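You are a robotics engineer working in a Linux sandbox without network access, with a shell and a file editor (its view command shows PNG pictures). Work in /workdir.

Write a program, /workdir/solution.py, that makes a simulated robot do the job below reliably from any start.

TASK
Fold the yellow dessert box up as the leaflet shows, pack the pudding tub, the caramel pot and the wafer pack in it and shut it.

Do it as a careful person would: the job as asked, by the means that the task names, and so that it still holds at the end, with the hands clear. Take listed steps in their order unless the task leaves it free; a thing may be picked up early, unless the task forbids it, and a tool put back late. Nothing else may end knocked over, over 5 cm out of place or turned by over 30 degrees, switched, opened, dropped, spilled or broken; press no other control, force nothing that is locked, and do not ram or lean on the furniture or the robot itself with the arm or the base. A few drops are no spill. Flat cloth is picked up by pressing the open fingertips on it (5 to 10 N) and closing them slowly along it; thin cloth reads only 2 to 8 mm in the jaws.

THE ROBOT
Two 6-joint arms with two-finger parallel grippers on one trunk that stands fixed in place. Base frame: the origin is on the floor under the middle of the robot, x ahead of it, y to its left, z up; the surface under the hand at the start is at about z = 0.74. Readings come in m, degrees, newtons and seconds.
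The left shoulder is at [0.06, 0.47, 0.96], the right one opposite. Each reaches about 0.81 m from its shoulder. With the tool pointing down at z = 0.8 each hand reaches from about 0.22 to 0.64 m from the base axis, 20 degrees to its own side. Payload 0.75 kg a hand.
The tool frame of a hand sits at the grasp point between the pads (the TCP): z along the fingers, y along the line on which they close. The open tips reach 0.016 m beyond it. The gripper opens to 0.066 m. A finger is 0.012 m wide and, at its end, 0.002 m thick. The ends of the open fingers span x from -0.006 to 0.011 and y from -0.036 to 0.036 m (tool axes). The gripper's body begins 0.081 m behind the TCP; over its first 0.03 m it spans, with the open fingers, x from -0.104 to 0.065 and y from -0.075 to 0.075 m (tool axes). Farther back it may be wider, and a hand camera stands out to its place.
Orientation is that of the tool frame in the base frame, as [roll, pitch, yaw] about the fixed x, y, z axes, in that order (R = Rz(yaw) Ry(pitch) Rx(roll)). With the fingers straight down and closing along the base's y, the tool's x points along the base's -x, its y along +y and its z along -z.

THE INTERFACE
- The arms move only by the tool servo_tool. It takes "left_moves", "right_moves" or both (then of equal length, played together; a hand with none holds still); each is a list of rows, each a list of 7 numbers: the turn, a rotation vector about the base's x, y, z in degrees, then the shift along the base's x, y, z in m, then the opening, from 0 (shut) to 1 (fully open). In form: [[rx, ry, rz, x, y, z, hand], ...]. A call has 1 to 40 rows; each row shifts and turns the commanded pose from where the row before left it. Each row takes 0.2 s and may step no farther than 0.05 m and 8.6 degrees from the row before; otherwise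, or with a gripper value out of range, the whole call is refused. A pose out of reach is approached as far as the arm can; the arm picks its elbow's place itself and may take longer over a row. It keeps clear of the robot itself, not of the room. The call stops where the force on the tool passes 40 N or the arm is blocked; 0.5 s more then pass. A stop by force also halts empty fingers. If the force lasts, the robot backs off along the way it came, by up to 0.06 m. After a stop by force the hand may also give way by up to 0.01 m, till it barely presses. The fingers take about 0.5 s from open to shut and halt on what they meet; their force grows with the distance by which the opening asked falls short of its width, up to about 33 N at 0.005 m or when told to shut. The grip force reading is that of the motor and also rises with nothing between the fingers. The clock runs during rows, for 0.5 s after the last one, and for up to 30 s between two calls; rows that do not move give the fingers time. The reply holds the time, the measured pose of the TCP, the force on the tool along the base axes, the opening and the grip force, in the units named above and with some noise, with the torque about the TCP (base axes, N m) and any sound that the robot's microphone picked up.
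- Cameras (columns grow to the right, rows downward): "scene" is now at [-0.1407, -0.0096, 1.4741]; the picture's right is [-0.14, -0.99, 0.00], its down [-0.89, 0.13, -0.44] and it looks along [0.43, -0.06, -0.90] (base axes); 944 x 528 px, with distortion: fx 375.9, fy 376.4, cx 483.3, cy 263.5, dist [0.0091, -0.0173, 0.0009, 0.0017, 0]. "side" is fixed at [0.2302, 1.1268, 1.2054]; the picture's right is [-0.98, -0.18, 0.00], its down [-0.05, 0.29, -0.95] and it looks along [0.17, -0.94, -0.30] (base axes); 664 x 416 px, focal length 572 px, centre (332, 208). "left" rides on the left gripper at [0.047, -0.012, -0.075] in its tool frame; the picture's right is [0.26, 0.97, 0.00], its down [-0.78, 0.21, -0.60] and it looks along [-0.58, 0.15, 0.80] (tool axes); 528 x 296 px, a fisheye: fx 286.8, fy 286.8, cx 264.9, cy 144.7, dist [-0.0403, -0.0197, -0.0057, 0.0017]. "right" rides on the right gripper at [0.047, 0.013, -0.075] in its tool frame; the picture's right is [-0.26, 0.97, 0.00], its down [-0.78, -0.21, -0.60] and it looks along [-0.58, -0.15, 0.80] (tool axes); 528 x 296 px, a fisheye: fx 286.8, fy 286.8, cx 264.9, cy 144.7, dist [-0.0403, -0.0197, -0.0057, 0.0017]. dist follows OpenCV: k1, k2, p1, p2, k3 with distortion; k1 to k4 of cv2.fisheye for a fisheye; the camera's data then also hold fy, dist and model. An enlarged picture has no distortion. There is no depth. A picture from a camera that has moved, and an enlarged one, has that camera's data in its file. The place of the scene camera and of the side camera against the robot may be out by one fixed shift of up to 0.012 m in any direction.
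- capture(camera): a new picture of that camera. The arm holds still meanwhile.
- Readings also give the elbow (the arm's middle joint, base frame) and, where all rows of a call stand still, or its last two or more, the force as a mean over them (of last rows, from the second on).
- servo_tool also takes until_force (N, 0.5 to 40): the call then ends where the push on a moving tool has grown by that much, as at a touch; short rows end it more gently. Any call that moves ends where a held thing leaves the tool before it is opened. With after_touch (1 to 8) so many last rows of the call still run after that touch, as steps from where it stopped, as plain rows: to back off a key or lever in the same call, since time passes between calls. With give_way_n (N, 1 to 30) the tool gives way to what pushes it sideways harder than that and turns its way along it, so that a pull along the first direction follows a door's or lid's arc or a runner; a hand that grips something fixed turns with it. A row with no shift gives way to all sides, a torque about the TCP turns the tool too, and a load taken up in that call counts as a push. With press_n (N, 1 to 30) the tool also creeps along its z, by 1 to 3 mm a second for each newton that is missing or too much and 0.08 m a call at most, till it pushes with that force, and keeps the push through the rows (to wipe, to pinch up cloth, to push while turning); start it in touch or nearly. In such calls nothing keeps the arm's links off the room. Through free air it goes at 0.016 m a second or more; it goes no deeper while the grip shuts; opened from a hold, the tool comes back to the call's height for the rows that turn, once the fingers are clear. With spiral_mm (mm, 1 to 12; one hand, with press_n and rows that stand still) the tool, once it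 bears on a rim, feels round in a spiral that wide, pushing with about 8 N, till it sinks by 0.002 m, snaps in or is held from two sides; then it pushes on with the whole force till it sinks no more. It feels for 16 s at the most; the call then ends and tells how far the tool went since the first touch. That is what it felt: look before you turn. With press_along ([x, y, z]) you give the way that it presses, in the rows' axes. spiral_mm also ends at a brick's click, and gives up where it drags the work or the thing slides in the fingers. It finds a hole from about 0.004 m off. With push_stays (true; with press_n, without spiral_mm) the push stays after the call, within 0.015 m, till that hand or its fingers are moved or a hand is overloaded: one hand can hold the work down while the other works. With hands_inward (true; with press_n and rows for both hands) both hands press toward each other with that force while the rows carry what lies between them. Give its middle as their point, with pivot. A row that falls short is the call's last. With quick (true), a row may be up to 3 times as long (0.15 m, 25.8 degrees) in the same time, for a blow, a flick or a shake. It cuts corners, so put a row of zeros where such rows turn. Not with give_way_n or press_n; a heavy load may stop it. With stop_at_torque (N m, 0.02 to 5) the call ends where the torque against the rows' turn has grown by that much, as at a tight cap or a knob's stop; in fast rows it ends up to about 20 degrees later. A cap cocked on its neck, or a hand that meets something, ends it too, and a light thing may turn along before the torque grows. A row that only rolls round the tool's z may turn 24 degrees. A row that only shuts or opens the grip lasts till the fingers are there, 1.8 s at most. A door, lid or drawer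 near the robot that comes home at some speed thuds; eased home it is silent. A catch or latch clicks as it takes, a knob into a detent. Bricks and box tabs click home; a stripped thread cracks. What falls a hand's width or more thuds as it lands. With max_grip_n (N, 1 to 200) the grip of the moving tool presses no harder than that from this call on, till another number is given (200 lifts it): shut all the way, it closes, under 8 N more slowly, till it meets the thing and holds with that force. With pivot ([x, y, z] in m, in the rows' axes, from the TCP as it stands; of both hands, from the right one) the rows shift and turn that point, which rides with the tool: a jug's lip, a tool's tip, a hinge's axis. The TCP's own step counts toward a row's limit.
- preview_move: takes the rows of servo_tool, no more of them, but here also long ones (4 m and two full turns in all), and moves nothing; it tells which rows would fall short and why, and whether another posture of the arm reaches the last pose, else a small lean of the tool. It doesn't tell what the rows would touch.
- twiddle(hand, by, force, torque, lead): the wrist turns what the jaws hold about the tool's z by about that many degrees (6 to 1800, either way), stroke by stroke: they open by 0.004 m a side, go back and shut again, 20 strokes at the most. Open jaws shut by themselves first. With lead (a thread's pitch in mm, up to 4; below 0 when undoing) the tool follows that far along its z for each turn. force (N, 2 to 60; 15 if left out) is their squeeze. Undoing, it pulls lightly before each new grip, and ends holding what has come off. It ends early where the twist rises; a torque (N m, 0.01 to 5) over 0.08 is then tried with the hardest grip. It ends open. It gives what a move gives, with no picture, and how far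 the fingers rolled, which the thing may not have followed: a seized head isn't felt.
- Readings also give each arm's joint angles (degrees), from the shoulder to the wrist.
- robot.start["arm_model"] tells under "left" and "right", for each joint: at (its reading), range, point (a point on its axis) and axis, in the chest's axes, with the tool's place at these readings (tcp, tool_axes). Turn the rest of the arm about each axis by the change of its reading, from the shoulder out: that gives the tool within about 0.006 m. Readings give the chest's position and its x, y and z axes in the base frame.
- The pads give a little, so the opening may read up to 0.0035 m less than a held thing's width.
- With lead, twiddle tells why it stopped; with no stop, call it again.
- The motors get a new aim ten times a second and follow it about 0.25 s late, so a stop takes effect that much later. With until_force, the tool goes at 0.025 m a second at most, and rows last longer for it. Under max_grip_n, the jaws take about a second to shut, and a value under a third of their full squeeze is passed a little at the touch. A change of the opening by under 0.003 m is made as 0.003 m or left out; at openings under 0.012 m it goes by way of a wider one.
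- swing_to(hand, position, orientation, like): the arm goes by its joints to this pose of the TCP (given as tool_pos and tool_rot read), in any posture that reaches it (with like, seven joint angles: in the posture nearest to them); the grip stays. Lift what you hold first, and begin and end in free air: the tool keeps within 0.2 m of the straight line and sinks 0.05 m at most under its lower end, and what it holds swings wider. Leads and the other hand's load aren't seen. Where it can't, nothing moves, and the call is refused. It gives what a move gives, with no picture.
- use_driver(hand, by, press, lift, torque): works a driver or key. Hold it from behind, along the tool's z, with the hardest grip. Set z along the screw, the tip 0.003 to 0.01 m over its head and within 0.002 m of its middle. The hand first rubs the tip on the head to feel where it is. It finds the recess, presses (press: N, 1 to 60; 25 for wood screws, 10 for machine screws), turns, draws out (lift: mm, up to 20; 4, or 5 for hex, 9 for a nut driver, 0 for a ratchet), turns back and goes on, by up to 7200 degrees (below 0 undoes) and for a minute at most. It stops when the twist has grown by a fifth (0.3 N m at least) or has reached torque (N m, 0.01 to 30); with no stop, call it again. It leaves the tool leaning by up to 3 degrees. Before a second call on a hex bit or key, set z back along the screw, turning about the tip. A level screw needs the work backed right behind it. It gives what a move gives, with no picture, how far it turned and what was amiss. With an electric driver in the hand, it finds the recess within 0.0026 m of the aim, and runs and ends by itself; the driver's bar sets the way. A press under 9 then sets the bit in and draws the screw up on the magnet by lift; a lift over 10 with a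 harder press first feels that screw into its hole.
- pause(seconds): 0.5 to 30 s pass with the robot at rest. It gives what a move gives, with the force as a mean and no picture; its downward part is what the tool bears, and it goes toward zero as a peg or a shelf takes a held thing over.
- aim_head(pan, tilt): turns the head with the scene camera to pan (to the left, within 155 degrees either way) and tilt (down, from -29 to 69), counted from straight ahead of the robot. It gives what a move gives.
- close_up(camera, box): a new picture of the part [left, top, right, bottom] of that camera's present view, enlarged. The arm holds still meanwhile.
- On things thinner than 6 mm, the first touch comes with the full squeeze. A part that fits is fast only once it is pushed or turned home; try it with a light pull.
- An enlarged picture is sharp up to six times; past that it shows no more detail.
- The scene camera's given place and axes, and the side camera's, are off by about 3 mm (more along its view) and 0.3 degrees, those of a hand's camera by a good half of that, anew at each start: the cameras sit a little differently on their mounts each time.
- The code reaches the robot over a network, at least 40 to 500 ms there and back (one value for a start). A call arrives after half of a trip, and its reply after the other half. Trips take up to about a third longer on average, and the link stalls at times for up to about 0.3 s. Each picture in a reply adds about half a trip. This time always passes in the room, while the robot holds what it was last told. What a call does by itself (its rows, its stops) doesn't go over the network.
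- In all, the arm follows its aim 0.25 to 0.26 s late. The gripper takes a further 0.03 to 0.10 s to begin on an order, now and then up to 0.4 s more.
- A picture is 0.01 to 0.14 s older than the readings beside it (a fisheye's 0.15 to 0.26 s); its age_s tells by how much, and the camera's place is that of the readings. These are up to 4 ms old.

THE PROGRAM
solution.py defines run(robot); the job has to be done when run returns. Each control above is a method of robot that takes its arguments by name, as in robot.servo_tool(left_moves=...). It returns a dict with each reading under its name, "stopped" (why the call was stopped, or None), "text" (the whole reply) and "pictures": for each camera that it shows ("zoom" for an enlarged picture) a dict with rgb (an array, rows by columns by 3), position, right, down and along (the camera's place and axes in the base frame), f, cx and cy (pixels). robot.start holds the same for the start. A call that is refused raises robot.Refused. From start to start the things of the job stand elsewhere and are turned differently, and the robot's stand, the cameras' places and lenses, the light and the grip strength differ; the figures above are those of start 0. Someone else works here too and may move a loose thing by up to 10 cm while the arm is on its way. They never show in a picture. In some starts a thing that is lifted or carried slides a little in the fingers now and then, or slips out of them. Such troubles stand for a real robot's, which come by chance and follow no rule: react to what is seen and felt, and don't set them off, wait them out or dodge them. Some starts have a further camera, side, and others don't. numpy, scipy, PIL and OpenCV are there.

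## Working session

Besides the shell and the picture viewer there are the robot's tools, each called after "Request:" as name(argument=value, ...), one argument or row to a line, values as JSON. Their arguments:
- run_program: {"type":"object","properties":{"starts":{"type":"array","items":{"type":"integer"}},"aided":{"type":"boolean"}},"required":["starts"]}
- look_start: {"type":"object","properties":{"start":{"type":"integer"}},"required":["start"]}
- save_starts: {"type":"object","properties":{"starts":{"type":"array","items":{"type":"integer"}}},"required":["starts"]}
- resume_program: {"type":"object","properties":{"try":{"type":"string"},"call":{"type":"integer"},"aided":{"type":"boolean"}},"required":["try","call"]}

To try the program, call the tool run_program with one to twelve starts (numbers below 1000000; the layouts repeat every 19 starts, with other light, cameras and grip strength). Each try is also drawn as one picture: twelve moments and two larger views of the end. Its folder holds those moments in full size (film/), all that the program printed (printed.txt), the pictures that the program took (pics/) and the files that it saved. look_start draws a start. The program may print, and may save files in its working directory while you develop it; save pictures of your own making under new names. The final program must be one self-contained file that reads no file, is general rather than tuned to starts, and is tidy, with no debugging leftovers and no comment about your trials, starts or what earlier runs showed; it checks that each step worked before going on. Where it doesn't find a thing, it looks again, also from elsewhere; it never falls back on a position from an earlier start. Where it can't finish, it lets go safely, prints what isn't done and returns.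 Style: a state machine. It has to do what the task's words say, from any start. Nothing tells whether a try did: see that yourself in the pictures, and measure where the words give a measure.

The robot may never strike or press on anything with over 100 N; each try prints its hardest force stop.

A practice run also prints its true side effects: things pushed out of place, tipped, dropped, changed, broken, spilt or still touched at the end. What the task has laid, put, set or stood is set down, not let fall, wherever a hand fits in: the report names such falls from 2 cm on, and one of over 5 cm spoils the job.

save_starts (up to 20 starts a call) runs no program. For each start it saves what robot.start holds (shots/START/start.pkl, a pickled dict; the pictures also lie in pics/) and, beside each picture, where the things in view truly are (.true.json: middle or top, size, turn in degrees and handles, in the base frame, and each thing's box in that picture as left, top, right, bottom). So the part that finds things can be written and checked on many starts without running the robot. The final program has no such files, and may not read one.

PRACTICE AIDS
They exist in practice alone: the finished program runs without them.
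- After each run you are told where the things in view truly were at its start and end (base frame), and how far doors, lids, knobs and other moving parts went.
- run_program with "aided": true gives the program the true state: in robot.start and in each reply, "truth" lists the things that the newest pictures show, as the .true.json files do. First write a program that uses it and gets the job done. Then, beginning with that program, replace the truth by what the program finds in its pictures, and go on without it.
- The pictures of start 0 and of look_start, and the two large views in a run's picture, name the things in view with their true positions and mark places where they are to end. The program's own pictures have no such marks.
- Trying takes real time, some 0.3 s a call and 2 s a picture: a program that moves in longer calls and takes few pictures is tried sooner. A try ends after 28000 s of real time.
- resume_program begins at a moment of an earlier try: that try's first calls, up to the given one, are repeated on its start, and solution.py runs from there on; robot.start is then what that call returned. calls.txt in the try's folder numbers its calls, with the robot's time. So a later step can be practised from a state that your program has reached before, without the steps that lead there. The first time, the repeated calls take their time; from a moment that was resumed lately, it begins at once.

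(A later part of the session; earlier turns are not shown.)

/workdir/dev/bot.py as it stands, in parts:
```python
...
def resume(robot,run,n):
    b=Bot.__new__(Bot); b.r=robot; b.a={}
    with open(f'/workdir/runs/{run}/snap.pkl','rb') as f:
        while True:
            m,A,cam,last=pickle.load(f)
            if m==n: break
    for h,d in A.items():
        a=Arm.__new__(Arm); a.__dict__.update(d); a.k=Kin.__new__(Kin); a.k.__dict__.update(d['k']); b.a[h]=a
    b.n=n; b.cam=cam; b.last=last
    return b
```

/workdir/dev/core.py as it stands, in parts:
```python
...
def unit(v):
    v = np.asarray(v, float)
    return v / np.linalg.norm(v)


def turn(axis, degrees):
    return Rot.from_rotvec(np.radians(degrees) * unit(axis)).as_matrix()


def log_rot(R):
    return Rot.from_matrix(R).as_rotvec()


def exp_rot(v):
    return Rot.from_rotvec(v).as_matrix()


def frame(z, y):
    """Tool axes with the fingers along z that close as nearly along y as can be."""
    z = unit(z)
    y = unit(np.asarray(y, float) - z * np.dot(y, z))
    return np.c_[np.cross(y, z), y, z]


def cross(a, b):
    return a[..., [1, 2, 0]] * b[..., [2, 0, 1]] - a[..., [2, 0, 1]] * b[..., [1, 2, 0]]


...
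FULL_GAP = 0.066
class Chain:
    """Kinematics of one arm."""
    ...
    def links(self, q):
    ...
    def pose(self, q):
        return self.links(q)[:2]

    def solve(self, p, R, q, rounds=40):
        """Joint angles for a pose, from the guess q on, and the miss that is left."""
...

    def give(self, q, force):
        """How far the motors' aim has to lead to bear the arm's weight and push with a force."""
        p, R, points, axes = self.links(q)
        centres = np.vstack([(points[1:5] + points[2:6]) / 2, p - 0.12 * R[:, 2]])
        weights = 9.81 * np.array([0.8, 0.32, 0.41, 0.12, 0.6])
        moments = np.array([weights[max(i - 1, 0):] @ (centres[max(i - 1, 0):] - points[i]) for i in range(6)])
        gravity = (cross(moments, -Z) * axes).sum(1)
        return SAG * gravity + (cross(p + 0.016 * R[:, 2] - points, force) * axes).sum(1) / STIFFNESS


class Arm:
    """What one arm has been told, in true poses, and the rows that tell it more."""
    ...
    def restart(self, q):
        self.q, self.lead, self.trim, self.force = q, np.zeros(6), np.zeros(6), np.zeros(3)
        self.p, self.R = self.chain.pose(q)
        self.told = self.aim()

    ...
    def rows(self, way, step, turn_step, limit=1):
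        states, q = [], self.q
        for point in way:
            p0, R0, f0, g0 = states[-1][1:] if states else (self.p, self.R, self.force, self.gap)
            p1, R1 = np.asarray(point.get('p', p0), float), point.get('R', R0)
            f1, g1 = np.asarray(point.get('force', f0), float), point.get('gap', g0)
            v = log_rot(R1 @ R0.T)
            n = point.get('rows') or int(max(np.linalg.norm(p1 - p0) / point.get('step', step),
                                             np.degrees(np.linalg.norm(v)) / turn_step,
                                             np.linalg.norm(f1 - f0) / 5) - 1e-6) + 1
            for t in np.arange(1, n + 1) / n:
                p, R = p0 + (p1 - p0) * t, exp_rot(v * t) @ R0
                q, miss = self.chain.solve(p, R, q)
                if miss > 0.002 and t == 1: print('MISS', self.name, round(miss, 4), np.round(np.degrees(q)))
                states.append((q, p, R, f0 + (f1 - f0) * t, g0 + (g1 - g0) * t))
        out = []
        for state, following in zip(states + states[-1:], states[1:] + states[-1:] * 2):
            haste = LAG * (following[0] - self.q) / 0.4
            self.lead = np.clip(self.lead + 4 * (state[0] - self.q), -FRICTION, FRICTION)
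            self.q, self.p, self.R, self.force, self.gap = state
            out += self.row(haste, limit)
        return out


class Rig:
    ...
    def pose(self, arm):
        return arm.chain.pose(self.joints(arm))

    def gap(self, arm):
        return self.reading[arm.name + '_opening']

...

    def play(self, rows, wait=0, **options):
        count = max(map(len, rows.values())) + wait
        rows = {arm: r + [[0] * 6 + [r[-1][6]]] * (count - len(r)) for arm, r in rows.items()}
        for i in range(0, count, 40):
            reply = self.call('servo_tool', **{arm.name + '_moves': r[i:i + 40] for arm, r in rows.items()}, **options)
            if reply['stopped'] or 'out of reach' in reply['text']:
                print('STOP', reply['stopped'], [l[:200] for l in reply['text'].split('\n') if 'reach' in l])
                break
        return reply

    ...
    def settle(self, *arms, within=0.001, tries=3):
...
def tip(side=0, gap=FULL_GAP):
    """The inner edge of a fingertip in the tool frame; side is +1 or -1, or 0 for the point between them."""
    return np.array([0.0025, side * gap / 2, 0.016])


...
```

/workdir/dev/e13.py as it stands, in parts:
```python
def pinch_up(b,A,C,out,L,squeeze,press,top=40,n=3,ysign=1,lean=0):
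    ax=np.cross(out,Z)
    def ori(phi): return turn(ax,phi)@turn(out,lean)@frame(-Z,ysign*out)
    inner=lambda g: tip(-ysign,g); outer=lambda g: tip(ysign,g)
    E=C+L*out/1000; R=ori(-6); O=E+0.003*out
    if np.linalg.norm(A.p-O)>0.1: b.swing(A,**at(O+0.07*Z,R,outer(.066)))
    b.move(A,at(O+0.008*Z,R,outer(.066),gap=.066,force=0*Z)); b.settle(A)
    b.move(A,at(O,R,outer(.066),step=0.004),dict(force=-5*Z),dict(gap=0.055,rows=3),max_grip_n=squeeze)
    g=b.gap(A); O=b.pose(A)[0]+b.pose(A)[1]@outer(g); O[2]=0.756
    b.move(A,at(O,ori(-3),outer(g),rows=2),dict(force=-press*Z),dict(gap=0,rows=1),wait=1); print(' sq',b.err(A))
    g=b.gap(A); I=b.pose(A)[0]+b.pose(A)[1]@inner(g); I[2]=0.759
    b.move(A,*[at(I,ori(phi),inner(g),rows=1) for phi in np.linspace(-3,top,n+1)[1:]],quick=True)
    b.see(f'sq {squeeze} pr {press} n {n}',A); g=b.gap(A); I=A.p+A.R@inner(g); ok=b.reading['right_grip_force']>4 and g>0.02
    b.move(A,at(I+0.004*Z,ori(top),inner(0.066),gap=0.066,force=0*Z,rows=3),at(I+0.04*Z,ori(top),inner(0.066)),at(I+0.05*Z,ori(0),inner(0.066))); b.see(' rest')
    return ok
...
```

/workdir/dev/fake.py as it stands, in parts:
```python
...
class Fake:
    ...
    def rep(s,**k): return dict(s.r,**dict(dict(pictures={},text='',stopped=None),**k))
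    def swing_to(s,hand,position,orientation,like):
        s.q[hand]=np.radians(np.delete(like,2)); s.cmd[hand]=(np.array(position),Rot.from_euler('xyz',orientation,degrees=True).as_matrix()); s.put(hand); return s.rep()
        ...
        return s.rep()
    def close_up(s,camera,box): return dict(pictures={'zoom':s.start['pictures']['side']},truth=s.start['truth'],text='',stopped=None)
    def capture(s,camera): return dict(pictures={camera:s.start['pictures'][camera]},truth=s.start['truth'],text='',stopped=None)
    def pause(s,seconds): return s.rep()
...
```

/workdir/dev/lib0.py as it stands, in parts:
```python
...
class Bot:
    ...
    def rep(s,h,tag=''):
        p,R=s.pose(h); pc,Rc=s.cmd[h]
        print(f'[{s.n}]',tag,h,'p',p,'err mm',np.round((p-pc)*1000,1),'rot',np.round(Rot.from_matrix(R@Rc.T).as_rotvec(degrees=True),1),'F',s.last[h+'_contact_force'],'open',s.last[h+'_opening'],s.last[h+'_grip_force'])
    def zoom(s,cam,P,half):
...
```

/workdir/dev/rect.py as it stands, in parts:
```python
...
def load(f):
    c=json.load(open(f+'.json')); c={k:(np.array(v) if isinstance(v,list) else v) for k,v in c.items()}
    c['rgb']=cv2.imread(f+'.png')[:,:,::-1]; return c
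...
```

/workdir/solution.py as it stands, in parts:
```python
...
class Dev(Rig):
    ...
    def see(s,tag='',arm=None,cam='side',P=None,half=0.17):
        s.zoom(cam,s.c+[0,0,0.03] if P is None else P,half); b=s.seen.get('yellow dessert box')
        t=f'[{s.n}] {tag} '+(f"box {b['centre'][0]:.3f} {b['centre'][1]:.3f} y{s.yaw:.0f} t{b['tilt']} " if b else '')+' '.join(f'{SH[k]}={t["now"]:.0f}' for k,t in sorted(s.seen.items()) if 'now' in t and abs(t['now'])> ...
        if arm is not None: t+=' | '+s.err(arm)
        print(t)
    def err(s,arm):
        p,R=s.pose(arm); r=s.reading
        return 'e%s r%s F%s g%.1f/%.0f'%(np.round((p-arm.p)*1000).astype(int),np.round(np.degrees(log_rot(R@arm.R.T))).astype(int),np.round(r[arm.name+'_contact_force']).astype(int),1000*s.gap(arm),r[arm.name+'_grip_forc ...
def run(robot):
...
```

View /workdir/start0/pics/000_scene.png

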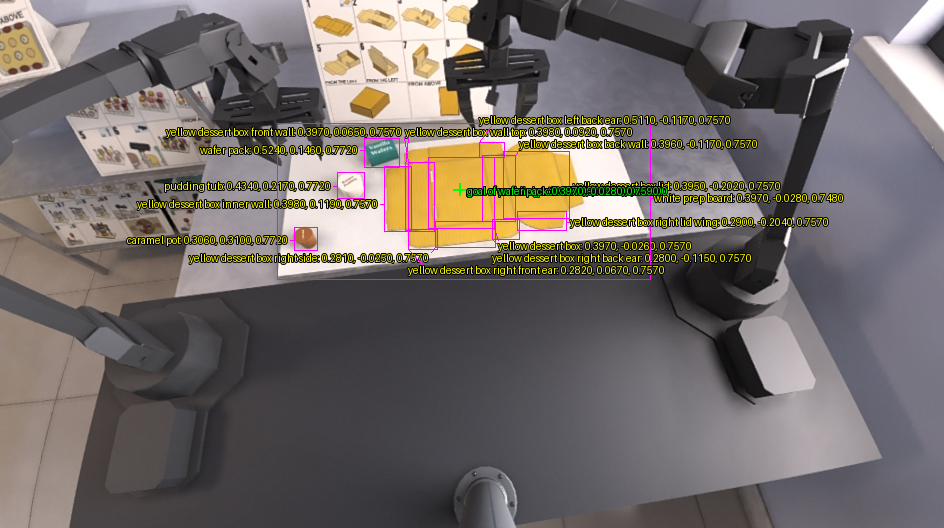

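View /workdir/start0/pics/000_side.png

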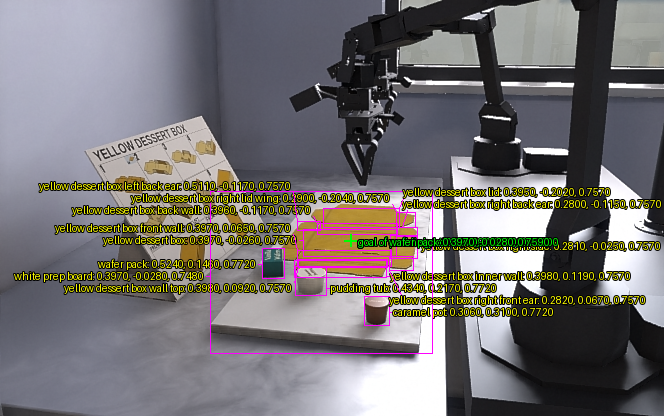

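```bash
cd /workdir; ls runs/022_start0 runs/022_start0/pics | head -50; cat shots/0/pics/000_scene.true.json | python -c "
import json,sys
d=json.load(sys.stdin)
for t in d['things']: print(t)
print([k for k in d])
"; for s in $(seq 0 18); do python - <<EOF
import json
T={}
for c in ('scene','side','left','right'):
    try: T.update({t['name']:t for t in json.load(open('/workdir/shots/$s/pics/000_%s.true.json'%c))['things']})
    except Exception as e: pass
b=T['yellow dessert box']
print($s,b['centre'][:2],b['yaw'],[(k[:7],[round(x,2) for x in t['centre'][:2]]) for k,t in T.items() if not k.startswith('yellow') and 'centre' in t])
EOF
done
```

```text
runs/022_start0:
calls.txt
film
film.png
pics
printed.txt
snap.pkl
solution.py

runs/022_start0/pics:
000_left.json
000_left.png
000_right.json
000_right.png
000_scene.json
000_scene.png
000_side.json
000_side.png
012_zoom.json
012_zoom.png
014_zoom.json
014_zoom.png
016_zoom.json
016_zoom.png
019_zoom.json
019_zoom.png
021_zoom.json
021_zoom.png
029_zoom.json
029_zoom.png
032_zoom.json
032_zoom.png
034_zoom.json
034_zoom.png
036_zoom.json
036_zoom.png
038_zoom.json
038_zoom.png
045_zoom.json
045_zoom.png
048_zoom.json
048_zoom.png
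050_zoom.json
050_zoom.png
052_zoom.json
052_zoom.png
054_zoom.json
054_zoom.png
{'name': 'yellow dessert box', 'centre': [0.397, -0.026, 0.757], 'size': [0.183, 0.133, 0.003], 'yaw': 180.0, 'tilt': 0, 'foot_top_z': [0.756, 0.759], 'box': [428, 157, 494, 228]}
{'name': 'pudding tub', 'centre': [0.434, 0.217, 0.772], 'size': [0.054, 0.054, 0.033], 'yaw': -55.0, 'tilt': 0, 'foot_top_z': [0.756, 0.789], 'box': [337, 172, 364, 198]}
{'name': 'yellow dessert box inside', 'top': [0.397, -0.028, 0.759], 'size': [0.156, 0.096], 'yaw': 180.0}
{'name': 'caramel pot', 'centre': [0.306, 0.31, 0.772], 'size': [0.04, 0.04, 0.033], 'yaw': 4.0, 'tilt': 0, 'foot_top_z': [0.756, 0.789], 'box': [294, 227, 317, 250]}
{'name': 'wafer pack', 'centre': [0.524, 0.146, 0.772], 'size': [0.07, 0.04, 0.032], 'yaw': -74.0, 'tilt': 0, 'foot_top_z': [0.756, 0.788], 'box': [364, 138, 399, 167]}
{'name': 'yellow dessert box back wall', 'centre': [0.396, -0.117, 0.757], 'moves': 'turns', 'axis': [-1.0, 0.01, 0.0], 'pivot': [0.396, -0.093, 0.757], 'now': -0.0, 'shut_open': [90.0, 0.0], 'box': [482, 155, 515, 221]}
{'name': 'yellow dessert box right back ear', 'centre': [0.28, -0.115, 0.757], 'handles': [[0.284, -0.136, 0.757]], 'moves': 'turns', 'axis': [-1.0, 0.01, 0.0], 'pivot': [0.28, -0.088, 0.757], 'now': 0.0, 'shut_open': [90.0, 0.0], 'box': [492, 219, 519, 239]}
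{'name': 'yellow dessert box inner wall', 'centre': [0.398, 0.119, 0.757], 'handles': [[0.398, 0.135, 0.757]], 'moves': 'turns', 'axis': [1.0, -0.01, 0.0], 'pivot': [0.398, 0.095, 0.757], 'now': 0.0, 'shut_open': [90.0, 0.0], 'box': [384, 166, 408, 231]}
{'name': 'yellow dessert box right side', 'centre': [0.281, -0.025, 0.757], 'moves': 'turns', 'axis': [0.01, 1.0, 0.0], 'pivot': [0.305, -0.025, 0.757], 'now': 0.0, 'shut_open': [90.0, 0.0], 'box': [435, 221, 495, 247]}
{'name': 'yellow dessert box wall top', 'centre': [0.398, 0.092, 0.757], 'moves': 'turns', 'axis': [1.0, -0.01, 0.0], 'pivot': [0.398, 0.089, 0.757], 'now': -0.0, 'shut_open': [90.0, 0.0], 'box': [405, 166, 411, 230]}
{'name': 'white prep board', 'centre': [0.397, -0.028, 0.748], 'size': [0.8, 0.33, 0.016], 'yaw': -90.0, 'tilt': 0, 'foot_top_z': [0.74, 0.756], 'box': [277, 123, 650, 279]}
{'name': 'yellow dessert box right lid wing', 'centre': [0.29, -0.204, 0.757], 'handles': [[0.276, -0.215, 0.757]], 'moves': 'turns', 'axis': [0.01, 1.0, 0.0], 'pivot': [0.308, -0.202, 0.757], 'now': 0.0, 'shut_open': [90.0, 0.0], 'box': [517, 211, 566, 230]}
{'name': 'yellow dessert box lid', 'centre': [0.395, -0.202, 0.757], 'moves': 'turns', 'axis': [-1.0, 0.01, 0.0], 'pivot': [0.396, -0.141, 0.757], 'now': 0.0, 'shut_open': [90.0, 0.0], 'box': [503, 151, 569, 218]}
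{'name': 'yellow dessert box right front ear', 'centre': [0.282, 0.067, 0.757], 'handles': [[0.286, 0.09, 0.757]], 'moves': 'turns', 'axis': [1.0, -0.01, 0.0], 'pivot': [0.281, 0.038, 0.757], 'now': -0.0, 'shut_open': [90.0, 0.0], 'box': [408, 229, 437, 249]}
{'name': 'yellow dessert box front wall', 'centre': [0.397, 0.065, 0.757], 'moves': 'turns', 'axis': [1.0, -0.01, 0.0], 'pivot': [0.397, 0.041, 0.757], 'now': -0.0, 'shut_open': [90.0, 0.0], 'box': [408, 162, 434, 231]}
{'name': 'yellow dessert box left back ear', 'centre': [0.511, -0.117, 0.757], 'handles': [[0.501, -0.138, 0.757]], 'moves': 'turns', 'axis': [-1.0, 0.01, 0.0], 'pivot': [0.512, -0.09, 0.757], 'now': 0.0, 'shut_open': [90.0, 0.0], 'box': [479, 142, 504, 157]}
['time_s', 'things']
0 [0.397, -0.026] 180.0 [('pudding', [0.43, 0.22]), ('caramel', [0.31, 0.31]), ('wafer p', [0.52, 0.15]), ('white p', [0.4, -0.03])]
1 [0.442, -0.135] 179.0 [('pudding', [0.34, 0.16]), ('caramel', [0.57, 0.18]), ('wafer p', [0.44, 0.1]), ('white p', [0.44, -0.14])]
2 [0.442, -0.164] 180.0 [('pudding', [0.34, 0.18]), ('caramel', [0.5, 0.07]), ('wafer p', [0.47, 0.2]), ('white p', [0.44, -0.17])]
3 [0.445, -0.038] -179.0 [('pudding', [0.31, 0.15]), ('caramel', [0.57, 0.24]), ('wafer p', [0.41, 0.23]), ('white p', [0.45, -0.04])]
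4 [0.437, -0.106] -179.0 [('pudding', [0.38, 0.14]), ('caramel', [0.47, 0.18]), ('wafer p', [0.54, 0.25]), ('white p', [0.44, -0.11])]
5 [0.395, -0.222] -180.0 [('pudding', [0.41, 0.21]), ('caramel', [0.41, 0.0]), ('wafer p', [0.35, -0.01]), ('white p', [0.4, -0.22])]
6 [0.497, -0.063] -180.0 [('pudding', [0.43, 0.15]), ('caramel', [0.59, 0.3]), ('wafer p', [0.45, 0.28]), ('white p', [0.5, -0.06])]
7 [0.432, -0.17] -179.0 [('pudding', [0.28, 0.15]), ('caramel', [0.55, 0.05]), ('wafer p', [0.37, 0.18]), ('white p', [0.43, -0.17])]
8 [0.44, -0.095] -180.0 [('pudding', [0.31, 0.22]), ('caramel', [0.4, 0.12]), ('wafer p', [0.43, 0.26]), ('white p', [0.44, -0.1])]
9 [0.4, -0.078] 180.0 [('pudding', [0.28, 0.19]), ('caramel', [0.55, 0.21]), ('wafer p', [0.47, 0.26]), ('white p', [0.4, -0.08])]
10 [0.432, -0.169] -179.0 [('pudding', [0.41, 0.09]), ('caramel', [0.58, 0.14]), ('wafer p', [0.47, 0.19]), ('white p', [0.43, -0.17])]
11 [0.4, -0.128] -180.0 [('pudding', [0.36, 0.1]), ('caramel', [0.46, 0.24]), ('wafer p', [0.35, 0.2]), ('white p', [0.4, -0.13])]
12 [0.441, -0.172] -179.0 [('pudding', [0.35, 0.2]), ('caramel', [0.37, 0.08]), ('wafer p', [0.29, 0.11]), ('white p', [0.44, -0.17])]
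13 [0.45, -0.278] 180.0 [('pudding', [0.4, 0.11]), ('caramel', [0.51, 0.07]), ('wafer p', [0.55, 0.0]), ('white p', [0.45, -0.28])]
14 [0.387, -0.207] -178.0 [('pudding', [0.46, 0.16]), ('caramel', [0.35, 0.17]), ('wafer p', [0.32, 0.1]), ('white p', [0.39, -0.21])]
15 [0.443, 0.005] -180.0 [('pudding', [0.45, 0.23]), ('caramel', [0.33, 0.24]), ('wafer p', [0.52, 0.34]), ('white p', [0.44, 0.0])]
16 [0.441, -0.11] 180.0 [('pudding', [0.35, 0.21]), ('caramel', [0.57, 0.12]), ('wafer p', [0.55, 0.21]), ('white p', [0.44, -0.11])]
17 [0.442, -0.246] 179.0 [('pudding', [0.32, -0.07]), ('caramel', [0.39, 0.13]), ('wafer p', [0.47, 0.14]), ('white p', [0.44, -0.25])]
18 [0.493, -0.149] 179.0 [('pudding', [0.42, 0.07]), ('caramel', [0.41, 0.22]), ('wafer p', [0.49, 0.1]), ('white p', [0.49, -0.15])]
```

```bash
cd /workdir/dev; cat mk.sh; python - <<'EOF'
import pickle,numpy as np
s=pickle.load(open('/workdir/shots/0/start.pkl','rb'))
m=s['arm_model']['right']
for k,v in m.items(): print(k,np.round(np.array(v),3).tolist())
print(s.keys())
EOF
tail -5 /workdir/runs/022_start0/calls.txt | cut -c1-300; grep -n "PIV" lib0.py | head -3 | cut -c1-600; ls /workdir/*.png /tmp/*.png | head -30
```

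```text
#!/bin/bash
cat "$@" > /workdir/solution.py
at [53.54, 23.98, 0.0, 66.08, 0.06, 91.26, 53.1]
range [[-175.0, 175.0], [-104.0, 70.0], [0.0, 0.0], [2.0, 178.0], [-175.0, 175.0], [-105.0, 126.0], [-175.0, 175.0]]
point [[0.06, -0.47, -0.048], [0.06, -0.47, 0.0], [0.06, -0.47, 0.0], [0.165, -0.328, 0.25], [0.284, -0.167, 0.25], [0.343, -0.087, 0.25], [0.342, -0.089, 0.145]]
axis [[0.0, 0.0, 1.0], [-0.804, 0.594, 0.0], [0.0, 0.0, 0.0], [-0.804, 0.594, 0.0], [0.594, 0.804, -0.001], [-0.804, 0.594, 0.001], [-0.014, -0.018, -1.0]]
44 44.9 s servo_tool
45 44.9 s close_up
46 45.9 s servo_tool
47 45.9 s close_up
48 46.9 s servo_tool
74:PIV={'front wall':(0,66.6),'back wall':(0,-66.6),'right side':(-91.5,0),'left side':(91.5,0),'wall top':(0,114.7),'inner wall':(0,121.4),'lid':(0,-114.7),'lid flap':(0,-238),'right lid wing':(-87.1,-176),'left lid wing':(87.1,-176),'right front ear':(-116.4,63.3),'left front ear':(116.4,63.3),'right back ear':(-116.4,-63.3),'left back ear':(116.4,-63.3)}
76:    k=[n for n in PIV if n in T]; A=np.array([PIV[n] for n in k])/1000; B=np.array([T[n]['pivot'][:2] for n in k])
/tmp/all.png
/tmp/l.png
/tmp/m.png
/tmp/rect.pngTraceback (most recent call last):
    return bound(*args, **kwds)
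numpy._core._exceptions._UFuncOutputCastingError: Cannot cast ufunc 'multiply' output from dtype('float64') to dtype('bool') with casting rule 'same_kind'

During handling of the above exception, another exception occurred:

Traceback (most recent call last):
  File "<stdin>", line 4, in <module>
numpy._core._exceptions._UFuncOutputCastingError: Cannot cast ufunc 'multiply' output from dtype('float64') to dtype('bool') with casting rule 'same_kind'
ls: cannot access '/workdir/*.png': No such file or directory
```

```bash
cd /workdir/dev; cat > model.py <<'EOF'


BOARD_TOP = 0.756
NEAR, FAR = -1, 1


def mirrored(half):
    return half + [(-u, v) for u, v in reversed(half)]


def blank():
    """The panels of the flat blank in mm: parent, a point of the crease, the way out from it, outline."""
    panels = {
        'base': (None, None, None, mirrored([(91.5, -66.6), (91.5, 66.6)])),
        'front': ('base', (0, 66.6), (0, 1), mirrored([(94, 66.6), (94, 114.7)])),
        'rim': ('front', (0, 114.7), (0, 1), mirrored([(89, 114.7), (89, 121.4)])),
        'inner': ('rim', (0, 121.4), (0, 1), mirrored([(89, 121.4), (86, 168), (70, 168), (67, 171), (35, 171), (32, 168)])),
        'back': ('base', (0, -66.6), (0, -1), mirrored([(94, -114.7), (94, -66.6)])),
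        'lid': ('back', (0, -114.7), (0, -1), mirrored([(87.3, -238), (87.3, -114.7)])),
        'flap': ('lid', (0, -238), (0, -1), mirrored([(70, -277.4), (82, -238)]))}
    for s in NEAR, FAR:
        for name, parent, crease, out, outline in (
                ('side', 'base', (91.5, 0), (1, 0), [(91.5, -63.3), (139.7, -63.3), (139.7, 63.3), (91.5, 63.3)]),
                ('front ear', ('side', s), (116, 63.3), (0, 1),
                 [(95.3, 63.3), (137.7, 63.3), (137.7, 104), (128, 123.5), (95.3, 123.5)]),
                ('back ear', ('side', s), (116, -63.3), (0, -1),
                 [(95.3, -118), (128, -118), (137.7, -98.5), (137.7, -63.3), (95.3, -63.3)]),
                ('wing', 'lid', (87.1, -176), (1, 0),
                 [(87.1, -231.8), (126.6, -215.5), (126.6, -163.5), (119.2, -149), (111.2, -137), (100.2, -126.2),
                  (93.5, -122.3), (87.1, -121.5)])):
            panels[name, s] = (parent, (s * crease[0], crease[1]), (s * out[0], out[1]), [(s * u, v) for u, v in outline[::s]])
    return panels


PANELS = blank()


class Box:
    """Where the blank lies and how far its creases are bent, in degrees."""

    def __init__(self, x, y, yaw, bends=None):
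        self.x, self.y, self.yaw = x, y, yaw
        self.bends = dict(bends or {})

    def bent(self, bends):
        return Box(self.x, self.y, self.yaw, {**self.bends, **bends})

    def place(self, panel):
        """The turn and shift that take a panel from the flat blank to where it is."""
        parent, crease, out, _ = PANELS[panel]
        if parent is None:
            return turn(Z, self.yaw), np.array([self.x, self.y, BOARD_TOP + 0.0015])
        R, t = self.place(parent)
        fold, crease = turn(np.cross([*out, 0], Z), self.bends.get(panel, 0)), np.array([*crease, 0]) / 1000
        return R @ fold, t + R @ (crease - fold @ crease)

    def on(self, panel, u, v, w=0):
        """The place of a point of a panel, given in mm; w counts from the middle of the card to its inner face."""
        R, t = self.place(panel)
        return t + R @ np.array([u, v, w]) / 1000

    def at(self, u, v, height=0):
        return self.on('base', u, v, height - 1.5)

    def along(self, u, v, w=0, panel='base'):
        return self.place(panel)[0] @ np.array([u, v, w], float)
EOF
python - <<'EOF'
import re
s=open('core.py').read()
s=s.replace('''def turn(axis, degrees):
    return Rot.from_rotvec(np.radians(degrees) * unit(axis)).as_matrix()


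def log_rot(R):
    return Rot.from_matrix(R).as_rotvec()


def exp_rot(v):
    return Rot.from_rotvec(v).as_matrix()
''','''def exp_rot(v):
    return cv2.Rodrigues(np.asarray(v, float))[0]


def log_rot(R):
    return Rot.from_matrix(R).as_rotvec()


def turn(axis, degrees):
    return exp_rot(np.radians(degrees) * unit(axis))
''')
s=s.replace('''    def give(self, q, force):''','''    def posture(self, p, R):
        """The joint angles for a pose, with the elbow up and the wrist bent down, and the miss."""
        x, y, _ = p - 0.216 * R[:, 2] - self.points[0]
        q = np.r_[np.arctan2(y, x), 0.3, 1.3, 0, 1.3, 0]
        between = self.pose(q)[1].T @ R
        q[5] = np.arctan2(between[1, 0] - between[0, 1], between[0, 0] + between[1, 1])
        return self.solve(p, R, q, 100)

    def give(self, q, force):''')
s=s.replace('''        out = []
        for state, following''','''        out, self.path = [], states
        for state, following''')
s=s.replace('''    def play(self, rows''','''    def travel(self, arm, first, height=0.1):
        """Waypoints that lead up, across by the joints and down to just over a waypoint."""
        ends = [dict(p=p + max(BOARD_TOP + height - p[2], 0) * unit(Z - R[:, 2]) / unit(Z - R[:, 2])[2], R=R)
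                for p, R in ((arm.p, arm.R), (first['p'], first['R']))]
        q0, q1 = arm.chain.solve(ends[0]['p'], arm.R, arm.q)[0], arm.chain.posture(**ends[1])[0]
        n = int(max(np.degrees(np.abs(q1 - q0)) / [6, 6, 8, 8, 10, 10])) + 1
        across = [dict(zip('pR', arm.chain.pose(q0 + (q1 - q0) * t)), rows=1) for t in np.arange(1, n + 1) / n]
        across[-1]['gap'] = first.get('gap', arm.gap)
        return [dict(ends[0], force=np.zeros(3)), *across, first]

    def go(self, arm, first, height=0.1):
        self.move(arm, *self.travel(arm, first, height), quick=True)

    def play(self, rows''')
s+='''

def leaning(closing, towards=Z, degrees=0):
    """Fingers down, closing along a level direction, with the wrist leaning over toward another."""
    R = frame(-Z, closing)
    return turn(np.cross(Z, towards), degrees) @ R if degrees else R
'''
open('core.py','w').write(s)
EOF
cat > dbg.py <<'EOF'
import pickle, copy, os
from scipy.spatial import cKDTree
np.set_printoptions(precision=4, suppress=True, linewidth=200)
OFF={0:([-0.18,-0.3,0.32,1.16,-0.77,0.81],[-0.97,-0.28,0.17,2.24,0.86,-0.39]),6:([.78,.4,-.97,-2.85,2.09,-2.71],[.75,0,-.18,-3.42,.51,2.05]),3:([.75,-.07,.26,-2.03,-.59,1.47],[.76,.26,-.2,-1.47,-.08,1.27])}
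WHERE={0:(.397,-.026),3:(.445,-.038),6:(.497,-.063)}
DRY=bool(os.environ.get('DRYRUN'))
def truth(r): return {t['name'].replace('yellow dessert box ',''):t for t in r.get('truth',[])}
SH={'right side':'Sn','left side':'Sf','right front ear':'FEn','left front ear':'FEf','right back ear':'BEn','left back ear':'BEf','front wall':'F','wall top':'T','inner wall':'I','back wall':'B','lid':'L','lid flap':'Fl','right lid wing':'Wn','left lid wing':'Wf'}
PN={'Sn':('side',-1),'Sf':('side',1),'FEn':('front ear',-1),'FEf':('front ear',1),'BEn':('back ear',-1),'BEf':('back ear',1),'F':'front','T':'rim','I':'inner','B':'back','L':'lid','Fl':'flap','Wn':('wing',-1),'Wf':('wing',1)}
def _grid(x,y,z,h=0.006):
    g=np.stack(np.meshgrid(*[np.linspace(a,b,int((b-a)/h)+2) for a,b in(x,y,z)],indexing='ij'),-1); m=np.ones(g.shape[:3],bool); m[1:-1,1:-1,1:-1]=0; return g[m]
BODY=np.vstack([_grid(*b) for b in(((-.03,.035),(-.075,.075),(-.102,-.081)),((-.03,.03),(-.03,.03),(-.24,-.1)),((-.104,-.03),(-.024,.024),(-.15,-.095)),((.035,.065),(-.03,.03),(-.1,-.066)))])
def fingers(gap,d0=0):
    P=[]
    for d in np.arange(d0,0.097,0.005):
        w=0.0055+min(d*.27,.014); t=0.002+min(d*.4,.025)
        for x in np.linspace(-w,w,5):
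            for y in(0,t/2,t): P+=[(0.0025+x,s*(gap/2+y),0.016-d) for s in(1,-1)]
    return np.array(P)
def cloud(arm,q,gap,d0=0):
    p,R,pts,_=arm.chain.links(q); fa=[]
    for a,b in((pts[2],pts[4]),):
        d=unit(b-a); e=unit(np.cross(d,Z)); f=np.cross(d,e)
        fa+=[a+(b-a)*t+0.032*(np.cos(k)*e+np.sin(k)*f) for t in np.linspace(0,1.08,30) for k in np.arange(12)*np.pi/6]
    return np.vstack([BODY@R.T+p,fa]),fingers(gap,d0)@R.T+p
_PC={}
def boxcloud(box):
    out=[];nm=[]
    for k,(_,_,_,poly) in PANELS.items():
        if k not in _PC:
            poly=np.array(poly,np.float32); g=_grid(*zip(poly.min(0),poly.max(0)),(0,0.1),4); g=g[g[:,2]==0]; _PC[k]=np.array([p for p in g if cv2.pointPolygonTest(poly,(float(p[0]),float(p[1])),True)>=-.5])/1000
        R,t=box.place(k); out.append(_PC[k]@R.T+t); nm+=[k]*len(_PC[k])
    return np.vstack(out),nm
class Dev(Rig):
    def __init__(s,robot):
        super().__init__(robot); s.n=0; s.T={}; s.box=Box(0,0,0); s.tag=''; s.worst={}
        s.note(robot.start); s.board=(s.box.x,s.box.y)
        for k,w in WHERE.items():
            if np.hypot(w[0]-s.box.x,w[1]-s.box.y)<0.002:
                for a,o in zip((s.left,s.right),OFF[k]): a.offset=np.radians(o); a.restart(a.chain.home+a.offset)
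    def note(s,r):
        T=truth(r); s.T.update(T); s.seen=T
        s.box.bends.update({PN[SH[k]]:t['now'] for k,t in T.items() if 'now' in t})
        if 'yellow dessert box' in T:
            b=T['yellow dessert box']; s.box=Box(*b['centre'][:2],(b['yaw']%360)-180,s.box.bends)
    def move(s,arm,*way,**k):
        r=super().move(arm,*way,**k)
        if DRY: s.check(arm)
        return r
    def check(s,arm):
        o=s.left if arm is s.right else s.right; O=cKDTree(np.vstack(cloud(o,o.q,o.gap))); bc,nm=boxcloud(s.box); BC=cKDTree(bc)
        for q,p,R,f,g in arm.path:
            body,fi=cloud(arm,q,g,0.04); al=np.vstack([body,fi,fingers(g)@R.T+p]); d,i=BC.query(np.vstack([body,fi]),distance_upper_bound=0.05); j=d.argmin()
            vals={'hand':O.query(al,distance_upper_bound=0.05)[0].min(),'board':body[:,2].min()-BOARD_TOP-0.015,'deck':np.maximum(al[:,0]-0.19,al[:,2]-0.833).min(),
                  'reach':0.60-np.linalg.norm(p-0.216*R[:,2]-arm.chain.points[1]),'lim':np.degrees(np.minimum(q-arm.chain.limits[:,0],arm.chain.limits[:,1]-q)[[0,1,3,4,5]].min())/1000,'wrist':np.degrees(q[4])/1000-0.015}
            if d[j]<1: vals[str(nm[i[j]])]=d[j]
            for k,v in vals.items():
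                key=(s.tag,arm.name[0],k); s.worst[key]=min(s.worst.get(key,1),v)
    def stage(s,tag):
        if DRY:
            w=[f'{a}:{k}={v*1000:.0f}' for (t,a,k),v in s.worst.items() if t==s.tag and v<0.012]
            if w: print('HIT',s.tag,' '.join(w))
            s.worst={}
        s.tag=tag
    def call(s,tool,**k):
        r=super().call(tool,**k); s.n+=1
        if r.get('pictures'): s.note(r)
        if 'text' in r:
            for l in r['text'].split('\n'):
                if any(w in l for w in('click','thud','crack','sound','heard')): print('  ~',s.n,l[:160])
        d={k:v for k,v in s.__dict__.items() if k not in('robot','pictures','reading','left','right','box')}; d['box']=s.box.__dict__
        with open('snap.pkl','ab') as f: pickle.dump((s.n,d,{a.name:{k:(v.__dict__ if k=='chain' else v) for k,v in a.__dict__.items() if k!='path'} for a in(s.left,s.right)},{k:dict(c,rgb=np.zeros(c['rgb'].shape[:2]+(0,))) for k,c in s.pictures.items()},{k:v for k,v in s.reading.items() if k!='pictures'}),f)
        return r
    @classmethod
    def resume(cls,robot,run,n):
        s=cls.__new__(cls); s.robot=robot
        with open(f'/workdir/runs/{run}/snap.pkl','rb') as f:
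            while True:
                m,d,A,s.pictures,s.reading=pickle.load(f)
                if m==n: break
        s.__dict__.update(d); s.box=Box(**d['box'])
        for h,d in A.items():
            a=Arm.__new__(Arm); a.__dict__.update(d); a.chain=Chain.__new__(Chain); a.chain.__dict__.update(d['chain']); setattr(s,h,a)
        return s
    def zoom(s,cam,P,half):
        c=s.pictures[cam]; Q=np.asarray(P)-c['position']; d=Q@c['along']; u=np.array([c['cx']+c['f']*(Q@c['right'])/d,c['cy']+c['f']*(Q@c['down'])/d]); H,W=c['rgb'].shape[:2]; k=c['f']*half/d
        return s.call('close_up',camera=cam,box=[float(u[0]-k),float(u[1]-k*H/W),float(u[0]+k),float(u[1]+k*H/W)])
    def see(s,tag='',arm=None,cam='side',P=None,half=0.19,only=None):
        if cam not in s.pictures: cam='scene'
        s.zoom(cam,s.box.at(0,0,30) if P is None else P,half); b=s.seen.get('yellow dessert box')
        t=f'[{s.n}] {s.tag} {tag} '+(f"box {b['centre'][0]:.3f} {b['centre'][1]:.3f} y{s.box.yaw:.0f} t{b['tilt']} " if b else '')+' '.join(f'{SH[k]}={t["now"]:.0f}' for k,t in sorted(s.seen.items()) if 'now' in t and abs(t['now'])>0.9 and (only is None or SH[k] in only.split()))
        if arm is not None: t+=' | '+s.err(arm)
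        print(t)
    def err(s,arm):
        p,R=s.pose(arm); r=s.reading
        return 'e%s r%s F%s g%.1f/%.0f'%(np.round((p-arm.p)*1000).astype(int),np.round(np.degrees(log_rot(R@arm.R.T))).astype(int),np.round(r[arm.name+'_contact_force']).astype(int),1000*s.gap(arm),r[arm.name+'_grip_force'])
EOF
cat > go.sh <<'EOF'
#!/bin/bash
# go.sh "starts" files... : build + dry run, show only trouble
s=$1; shift; cd /workdir/dev; ./mk.sh core.py model.py dbg.py "$@"; for k in $s; do echo "-- $k"; DRYRUN=1 python fake.py $k $RES 2>&1 | grep -E 'MISS|FAKE|Error|line |HIT' | head -${N:-14}; done
EOF
python - <<'EOF'
s=open('fake.py').read()
s=s.replace("return dict(pictures={'zoom':s.start['pictures']['side']},truth=s.start['truth'],text='',stopped=None)","return dict(pictures={'zoom':s.start['pictures']['scene']},text='',stopped=None)")
s=s.replace("return dict(pictures={camera:s.start['pictures'][camera]},truth=s.start['truth'],text='',stopped=None)","return dict(pictures={camera:s.start['pictures'][camera]},text='',stopped=None)")
open('fake.py','w').write(s)
EOF
cat > act.py <<'EOF'


def hold(b, arm, u, v, lean=28, towards=None, closing=None, force=20, gap=0.0, panel='base'):
    """Press the blank on the board."""
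    box = b.box
    P = box.at(u, v, 3)
    side = 1 if arm is b.left else -1
    towards = box.along(*towards) if towards else unit((arm.chain.points[0] - P) * [1, 1, 0])
    R = leaning(box.along(*closing) if closing else np.cross(Z, towards), towards, lean)
    b.go(arm, at(P + 0.015 * Z, R, gap=gap))
    b.settle(arm, within=0.003)
    b.move(arm, at(P, R, step=0.008), dict(force=-force * Z))


def release(b, arm):
    b.move(arm, dict(force=0 * Z, rows=2), dict(p=arm.p + 0.03 * Z))


def park(b, arm):
    side = 1 if arm is b.left else -1
    b.go(arm, dict(p=np.array([0.3, side * 0.36, 0.93]), R=leaning(-side * X)))


def drag(b, x, y):
    arm, box = b.right, b.box
    way = np.array([x - box.x, y - box.y, 0])
    P, R = box.at(0, -10, 3), leaning(box.along(1, 0), box.along(0, -1), 15)
    b.go(arm, at(P + 0.015 * Z, R, gap=0.06))
    b.settle(arm, within=0.003)
    pull = 2.0 * unit(way) - 6 * Z
    b.move(arm, at(P, R, step=0.008), dict(force=-6 * Z), dict(force=pull),
           at(P + way, turn(Z, -box.yaw) @ R, step=0.012), wait=2)
    release(b, arm)
    b.box = Box(x, y, 0, box.bends)


def fold_edge(b, arm, panel, edge, top, tilt=12, lean=10, push=3.0, moment=0.1, pace=8, watch=None):
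    """Lift a flat panel by its edge, and sweep it over to an angle."""
    box = b.box
    _, crease, out, _ = PANELS[panel]
    length = np.dot(np.subtract(edge, crease), out) / 1000
    out = box.along(*out)
    C = box.at(*edge, 1.5) - length * out
    across = np.cross(Z, out)
    across *= np.sign(across @ (arm.chain.points[0] - C))
    R = leaning(np.cross(Z, across), across, lean)
    R = turn(np.cross(Z, out), tilt) @ R
    local = tip(np.sign(R[:, 1] @ out))
    local = local + [0.004 * np.sign(-R[2, 0]) * min(lean / 10, 1), 0, 0]
    E = C + length * out - 0.0015 * Z
    b.go(arm, at(E + 0.008 * out + 0.012 * Z, R, local, gap=FULL_GAP))
    b.settle(arm)
    way = [at(E + 0.006 * out, R, local, step=0.004), dict(force=-3 * Z), at(E, R, local, force=-2 * Z - (push + 1) * out, rows=3), dict(rows=2)]
    for t in np.r_[4, np.linspace(4, top, int((top - 4) / pace) + 1)[1:]]:
        c, s = np.cos(np.radians(t)), np.sin(np.radians(t))
        radial, normal = c * out + s * Z, c * Z - s * out
        r = length - np.interp(t, [50, 90], [0, 0.012])
        inward = np.interp(t, [0, 30, 60], [push, push, 0])
        force = -inward * radial + moment / r * min(t / 15, 1) * normal
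        way.append(at(C + r * radial - 0.0015 * normal, R, local, force=force, rows=1))
    b.move(arm, *way, wait=2)
    if watch: watch()
    b.move(arm, dict(p=arm.p + 0.03 * Z + 0.012 * out, force=0 * Z, rows=3), dict(p=arm.p + 0.045 * Z + 0.03 * out))
    b.box.bends[panel] = 0.6 * (top - 15)
EOF
cat > e15.py <<'EOF'
def run(robot):
    b=Dev(robot); A=b.right; H=b.left
    b.stage('drag'); drag(b,max(0.395,b.box.x-0.06),-0.14); b.see()
    b.stage('hold'); hold(b,H,-20,40)
    for s in NEAR,FAR:
        b.stage(f'side{s}'); fold_edge(b,A,('side',s),(s*139.7,-35),130,watch=lambda:b.see('top',A)); b.see('rest')
    b.stage('')
EOF
./go.sh "0 3 6" act.py e15.py
```

```text
-- 0
MISS left 0.0173 [ 61.  53.  62.  -0.  37. 175.]
MISS left 0.0173 [ 61.  55.  62.  -0.  35. 175.]
MISS left 0.0173 [ 61.  55.  62.  -0.  35. 175.]
HIT hold l:hand=2 l:lim=0
HIT side-1 r:hand=6 r:deck=3 r:wrist=3
-- 3
MISS left 0.0173 [ 61.  53.  62.   0.  37. 175.]
MISS left 0.0173 [ 61.  55.  62.   0.  35. 175.]
MISS left 0.0173 [ 61.  55.  62.   0.  35. 175.]
HIT hold l:hand=2 l:lim=0
HIT side-1 r:hand=6 r:deck=3 r:wrist=3
-- 6
MISS left 0.0173 [ 58.  59.  51.   0.  42. 175.]
FAKE: reach left 0.013 [ 58.  47.  58.   3.  43. 175.]
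FAKE: reach left 0.0105 [ 57.  50.  56.   3.  41. 175.]
FAKE: reach left 0.0105 [ 57.  54.  54.   3.  40. 175.]
FAKE: reach left 0.0105 [ 57.  57.  51.   3.  39. 175.]
FAKE: reach left 0.0105 [ 57.  57.  51.   3.  40. 175.]
FAKE: reach left 0.0181 [ 57.  56.  52.   3.  40. 175.]
FAKE: reach left 0.0181 [ 57.  56.  52.   3.  40. 175.]
FAKE: reach left 0.0256 [ 57.  57.  52.   3.  40. 175.]
FAKE: reach left 0.0256 [ 57.  57.  52.   3.  40. 175.]
MISS left 0.0173 [ 58.  60.  51.   0.  40. 175.]
MISS left 0.0173 [ 58.  60.  51.   0.  40. 175.]
FAKE: reach left 0.0256 [ 57.  58.  52.   3.  39. 175.]
FAKE: reach left 0.0256 [ 57.  59.  51.   3.  38. 175.]
```

```bash
cd /workdir/dev; python - <<'EOF'
s=open('core.py').read()
s=s.replace("q = np.r_[np.arctan2(y, x), 0.3, 1.3, 0, 1.3, 0]","q = np.r_[np.arctan2(y, x) * self.axes[0, 2], 0.3, 1.3, 0, 1.3, 0]")
s=s.replace("""        between = self.pose(q)[1].T @ R
        q[5] = np.arctan2(between[1, 0] - between[0, 1], between[0, 0] + between[1, 1])
""","""        _, unrolled, _, axes = self.links(q)
        between = unrolled.T @ R
        q[5] = np.arctan2(between[1, 0] - between[0, 1], between[0, 0] + between[1, 1]) * (axes[5] @ unrolled[:, 2])
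""")
open('core.py','w').write(s)
s=open('act.py').read()
s=s.replace("R = leaning(box.along(*closing) if closing else np.cross(Z, towards), towards, lean)","R = leaning(box.along(*(closing or (-side, 0))), towards, lean)")
s=s.replace("b.go(arm, dict(p=np.array([0.3, side * 0.36, 0.93]), R=leaning(-side * X)))","b.go(arm, dict(p=np.array([0.38, side * 0.3, 0.9]), R=leaning(-side * X)))")
open('act.py','w').write(s)
EOF
cat > e15.py <<'EOF'
def run(robot):
    b=Dev(robot); A=b.right; H=b.left
    b.stage('drag'); drag(b,max(0.415,b.box.x-0.06),-0.12); park(b,A); b.see()
    b.stage('hold'); hold(b,H,-20,40)
    for s in NEAR,FAR:
        b.stage(f'side{s}'); fold_edge(b,A,('side',s),(s*139.7,-38),130,lean=10 if s<0 else 20,watch=lambda:b.see('top',A)); b.see('rest')
    b.stage('')
EOF
./go.sh "0 6" act.py e15.py
```

```text
-- 0
HIT side-1 r:wrist=5
-- 6
HIT side-1 r:wrist=6
HIT side1 r:reach=4 r:lim=7
```

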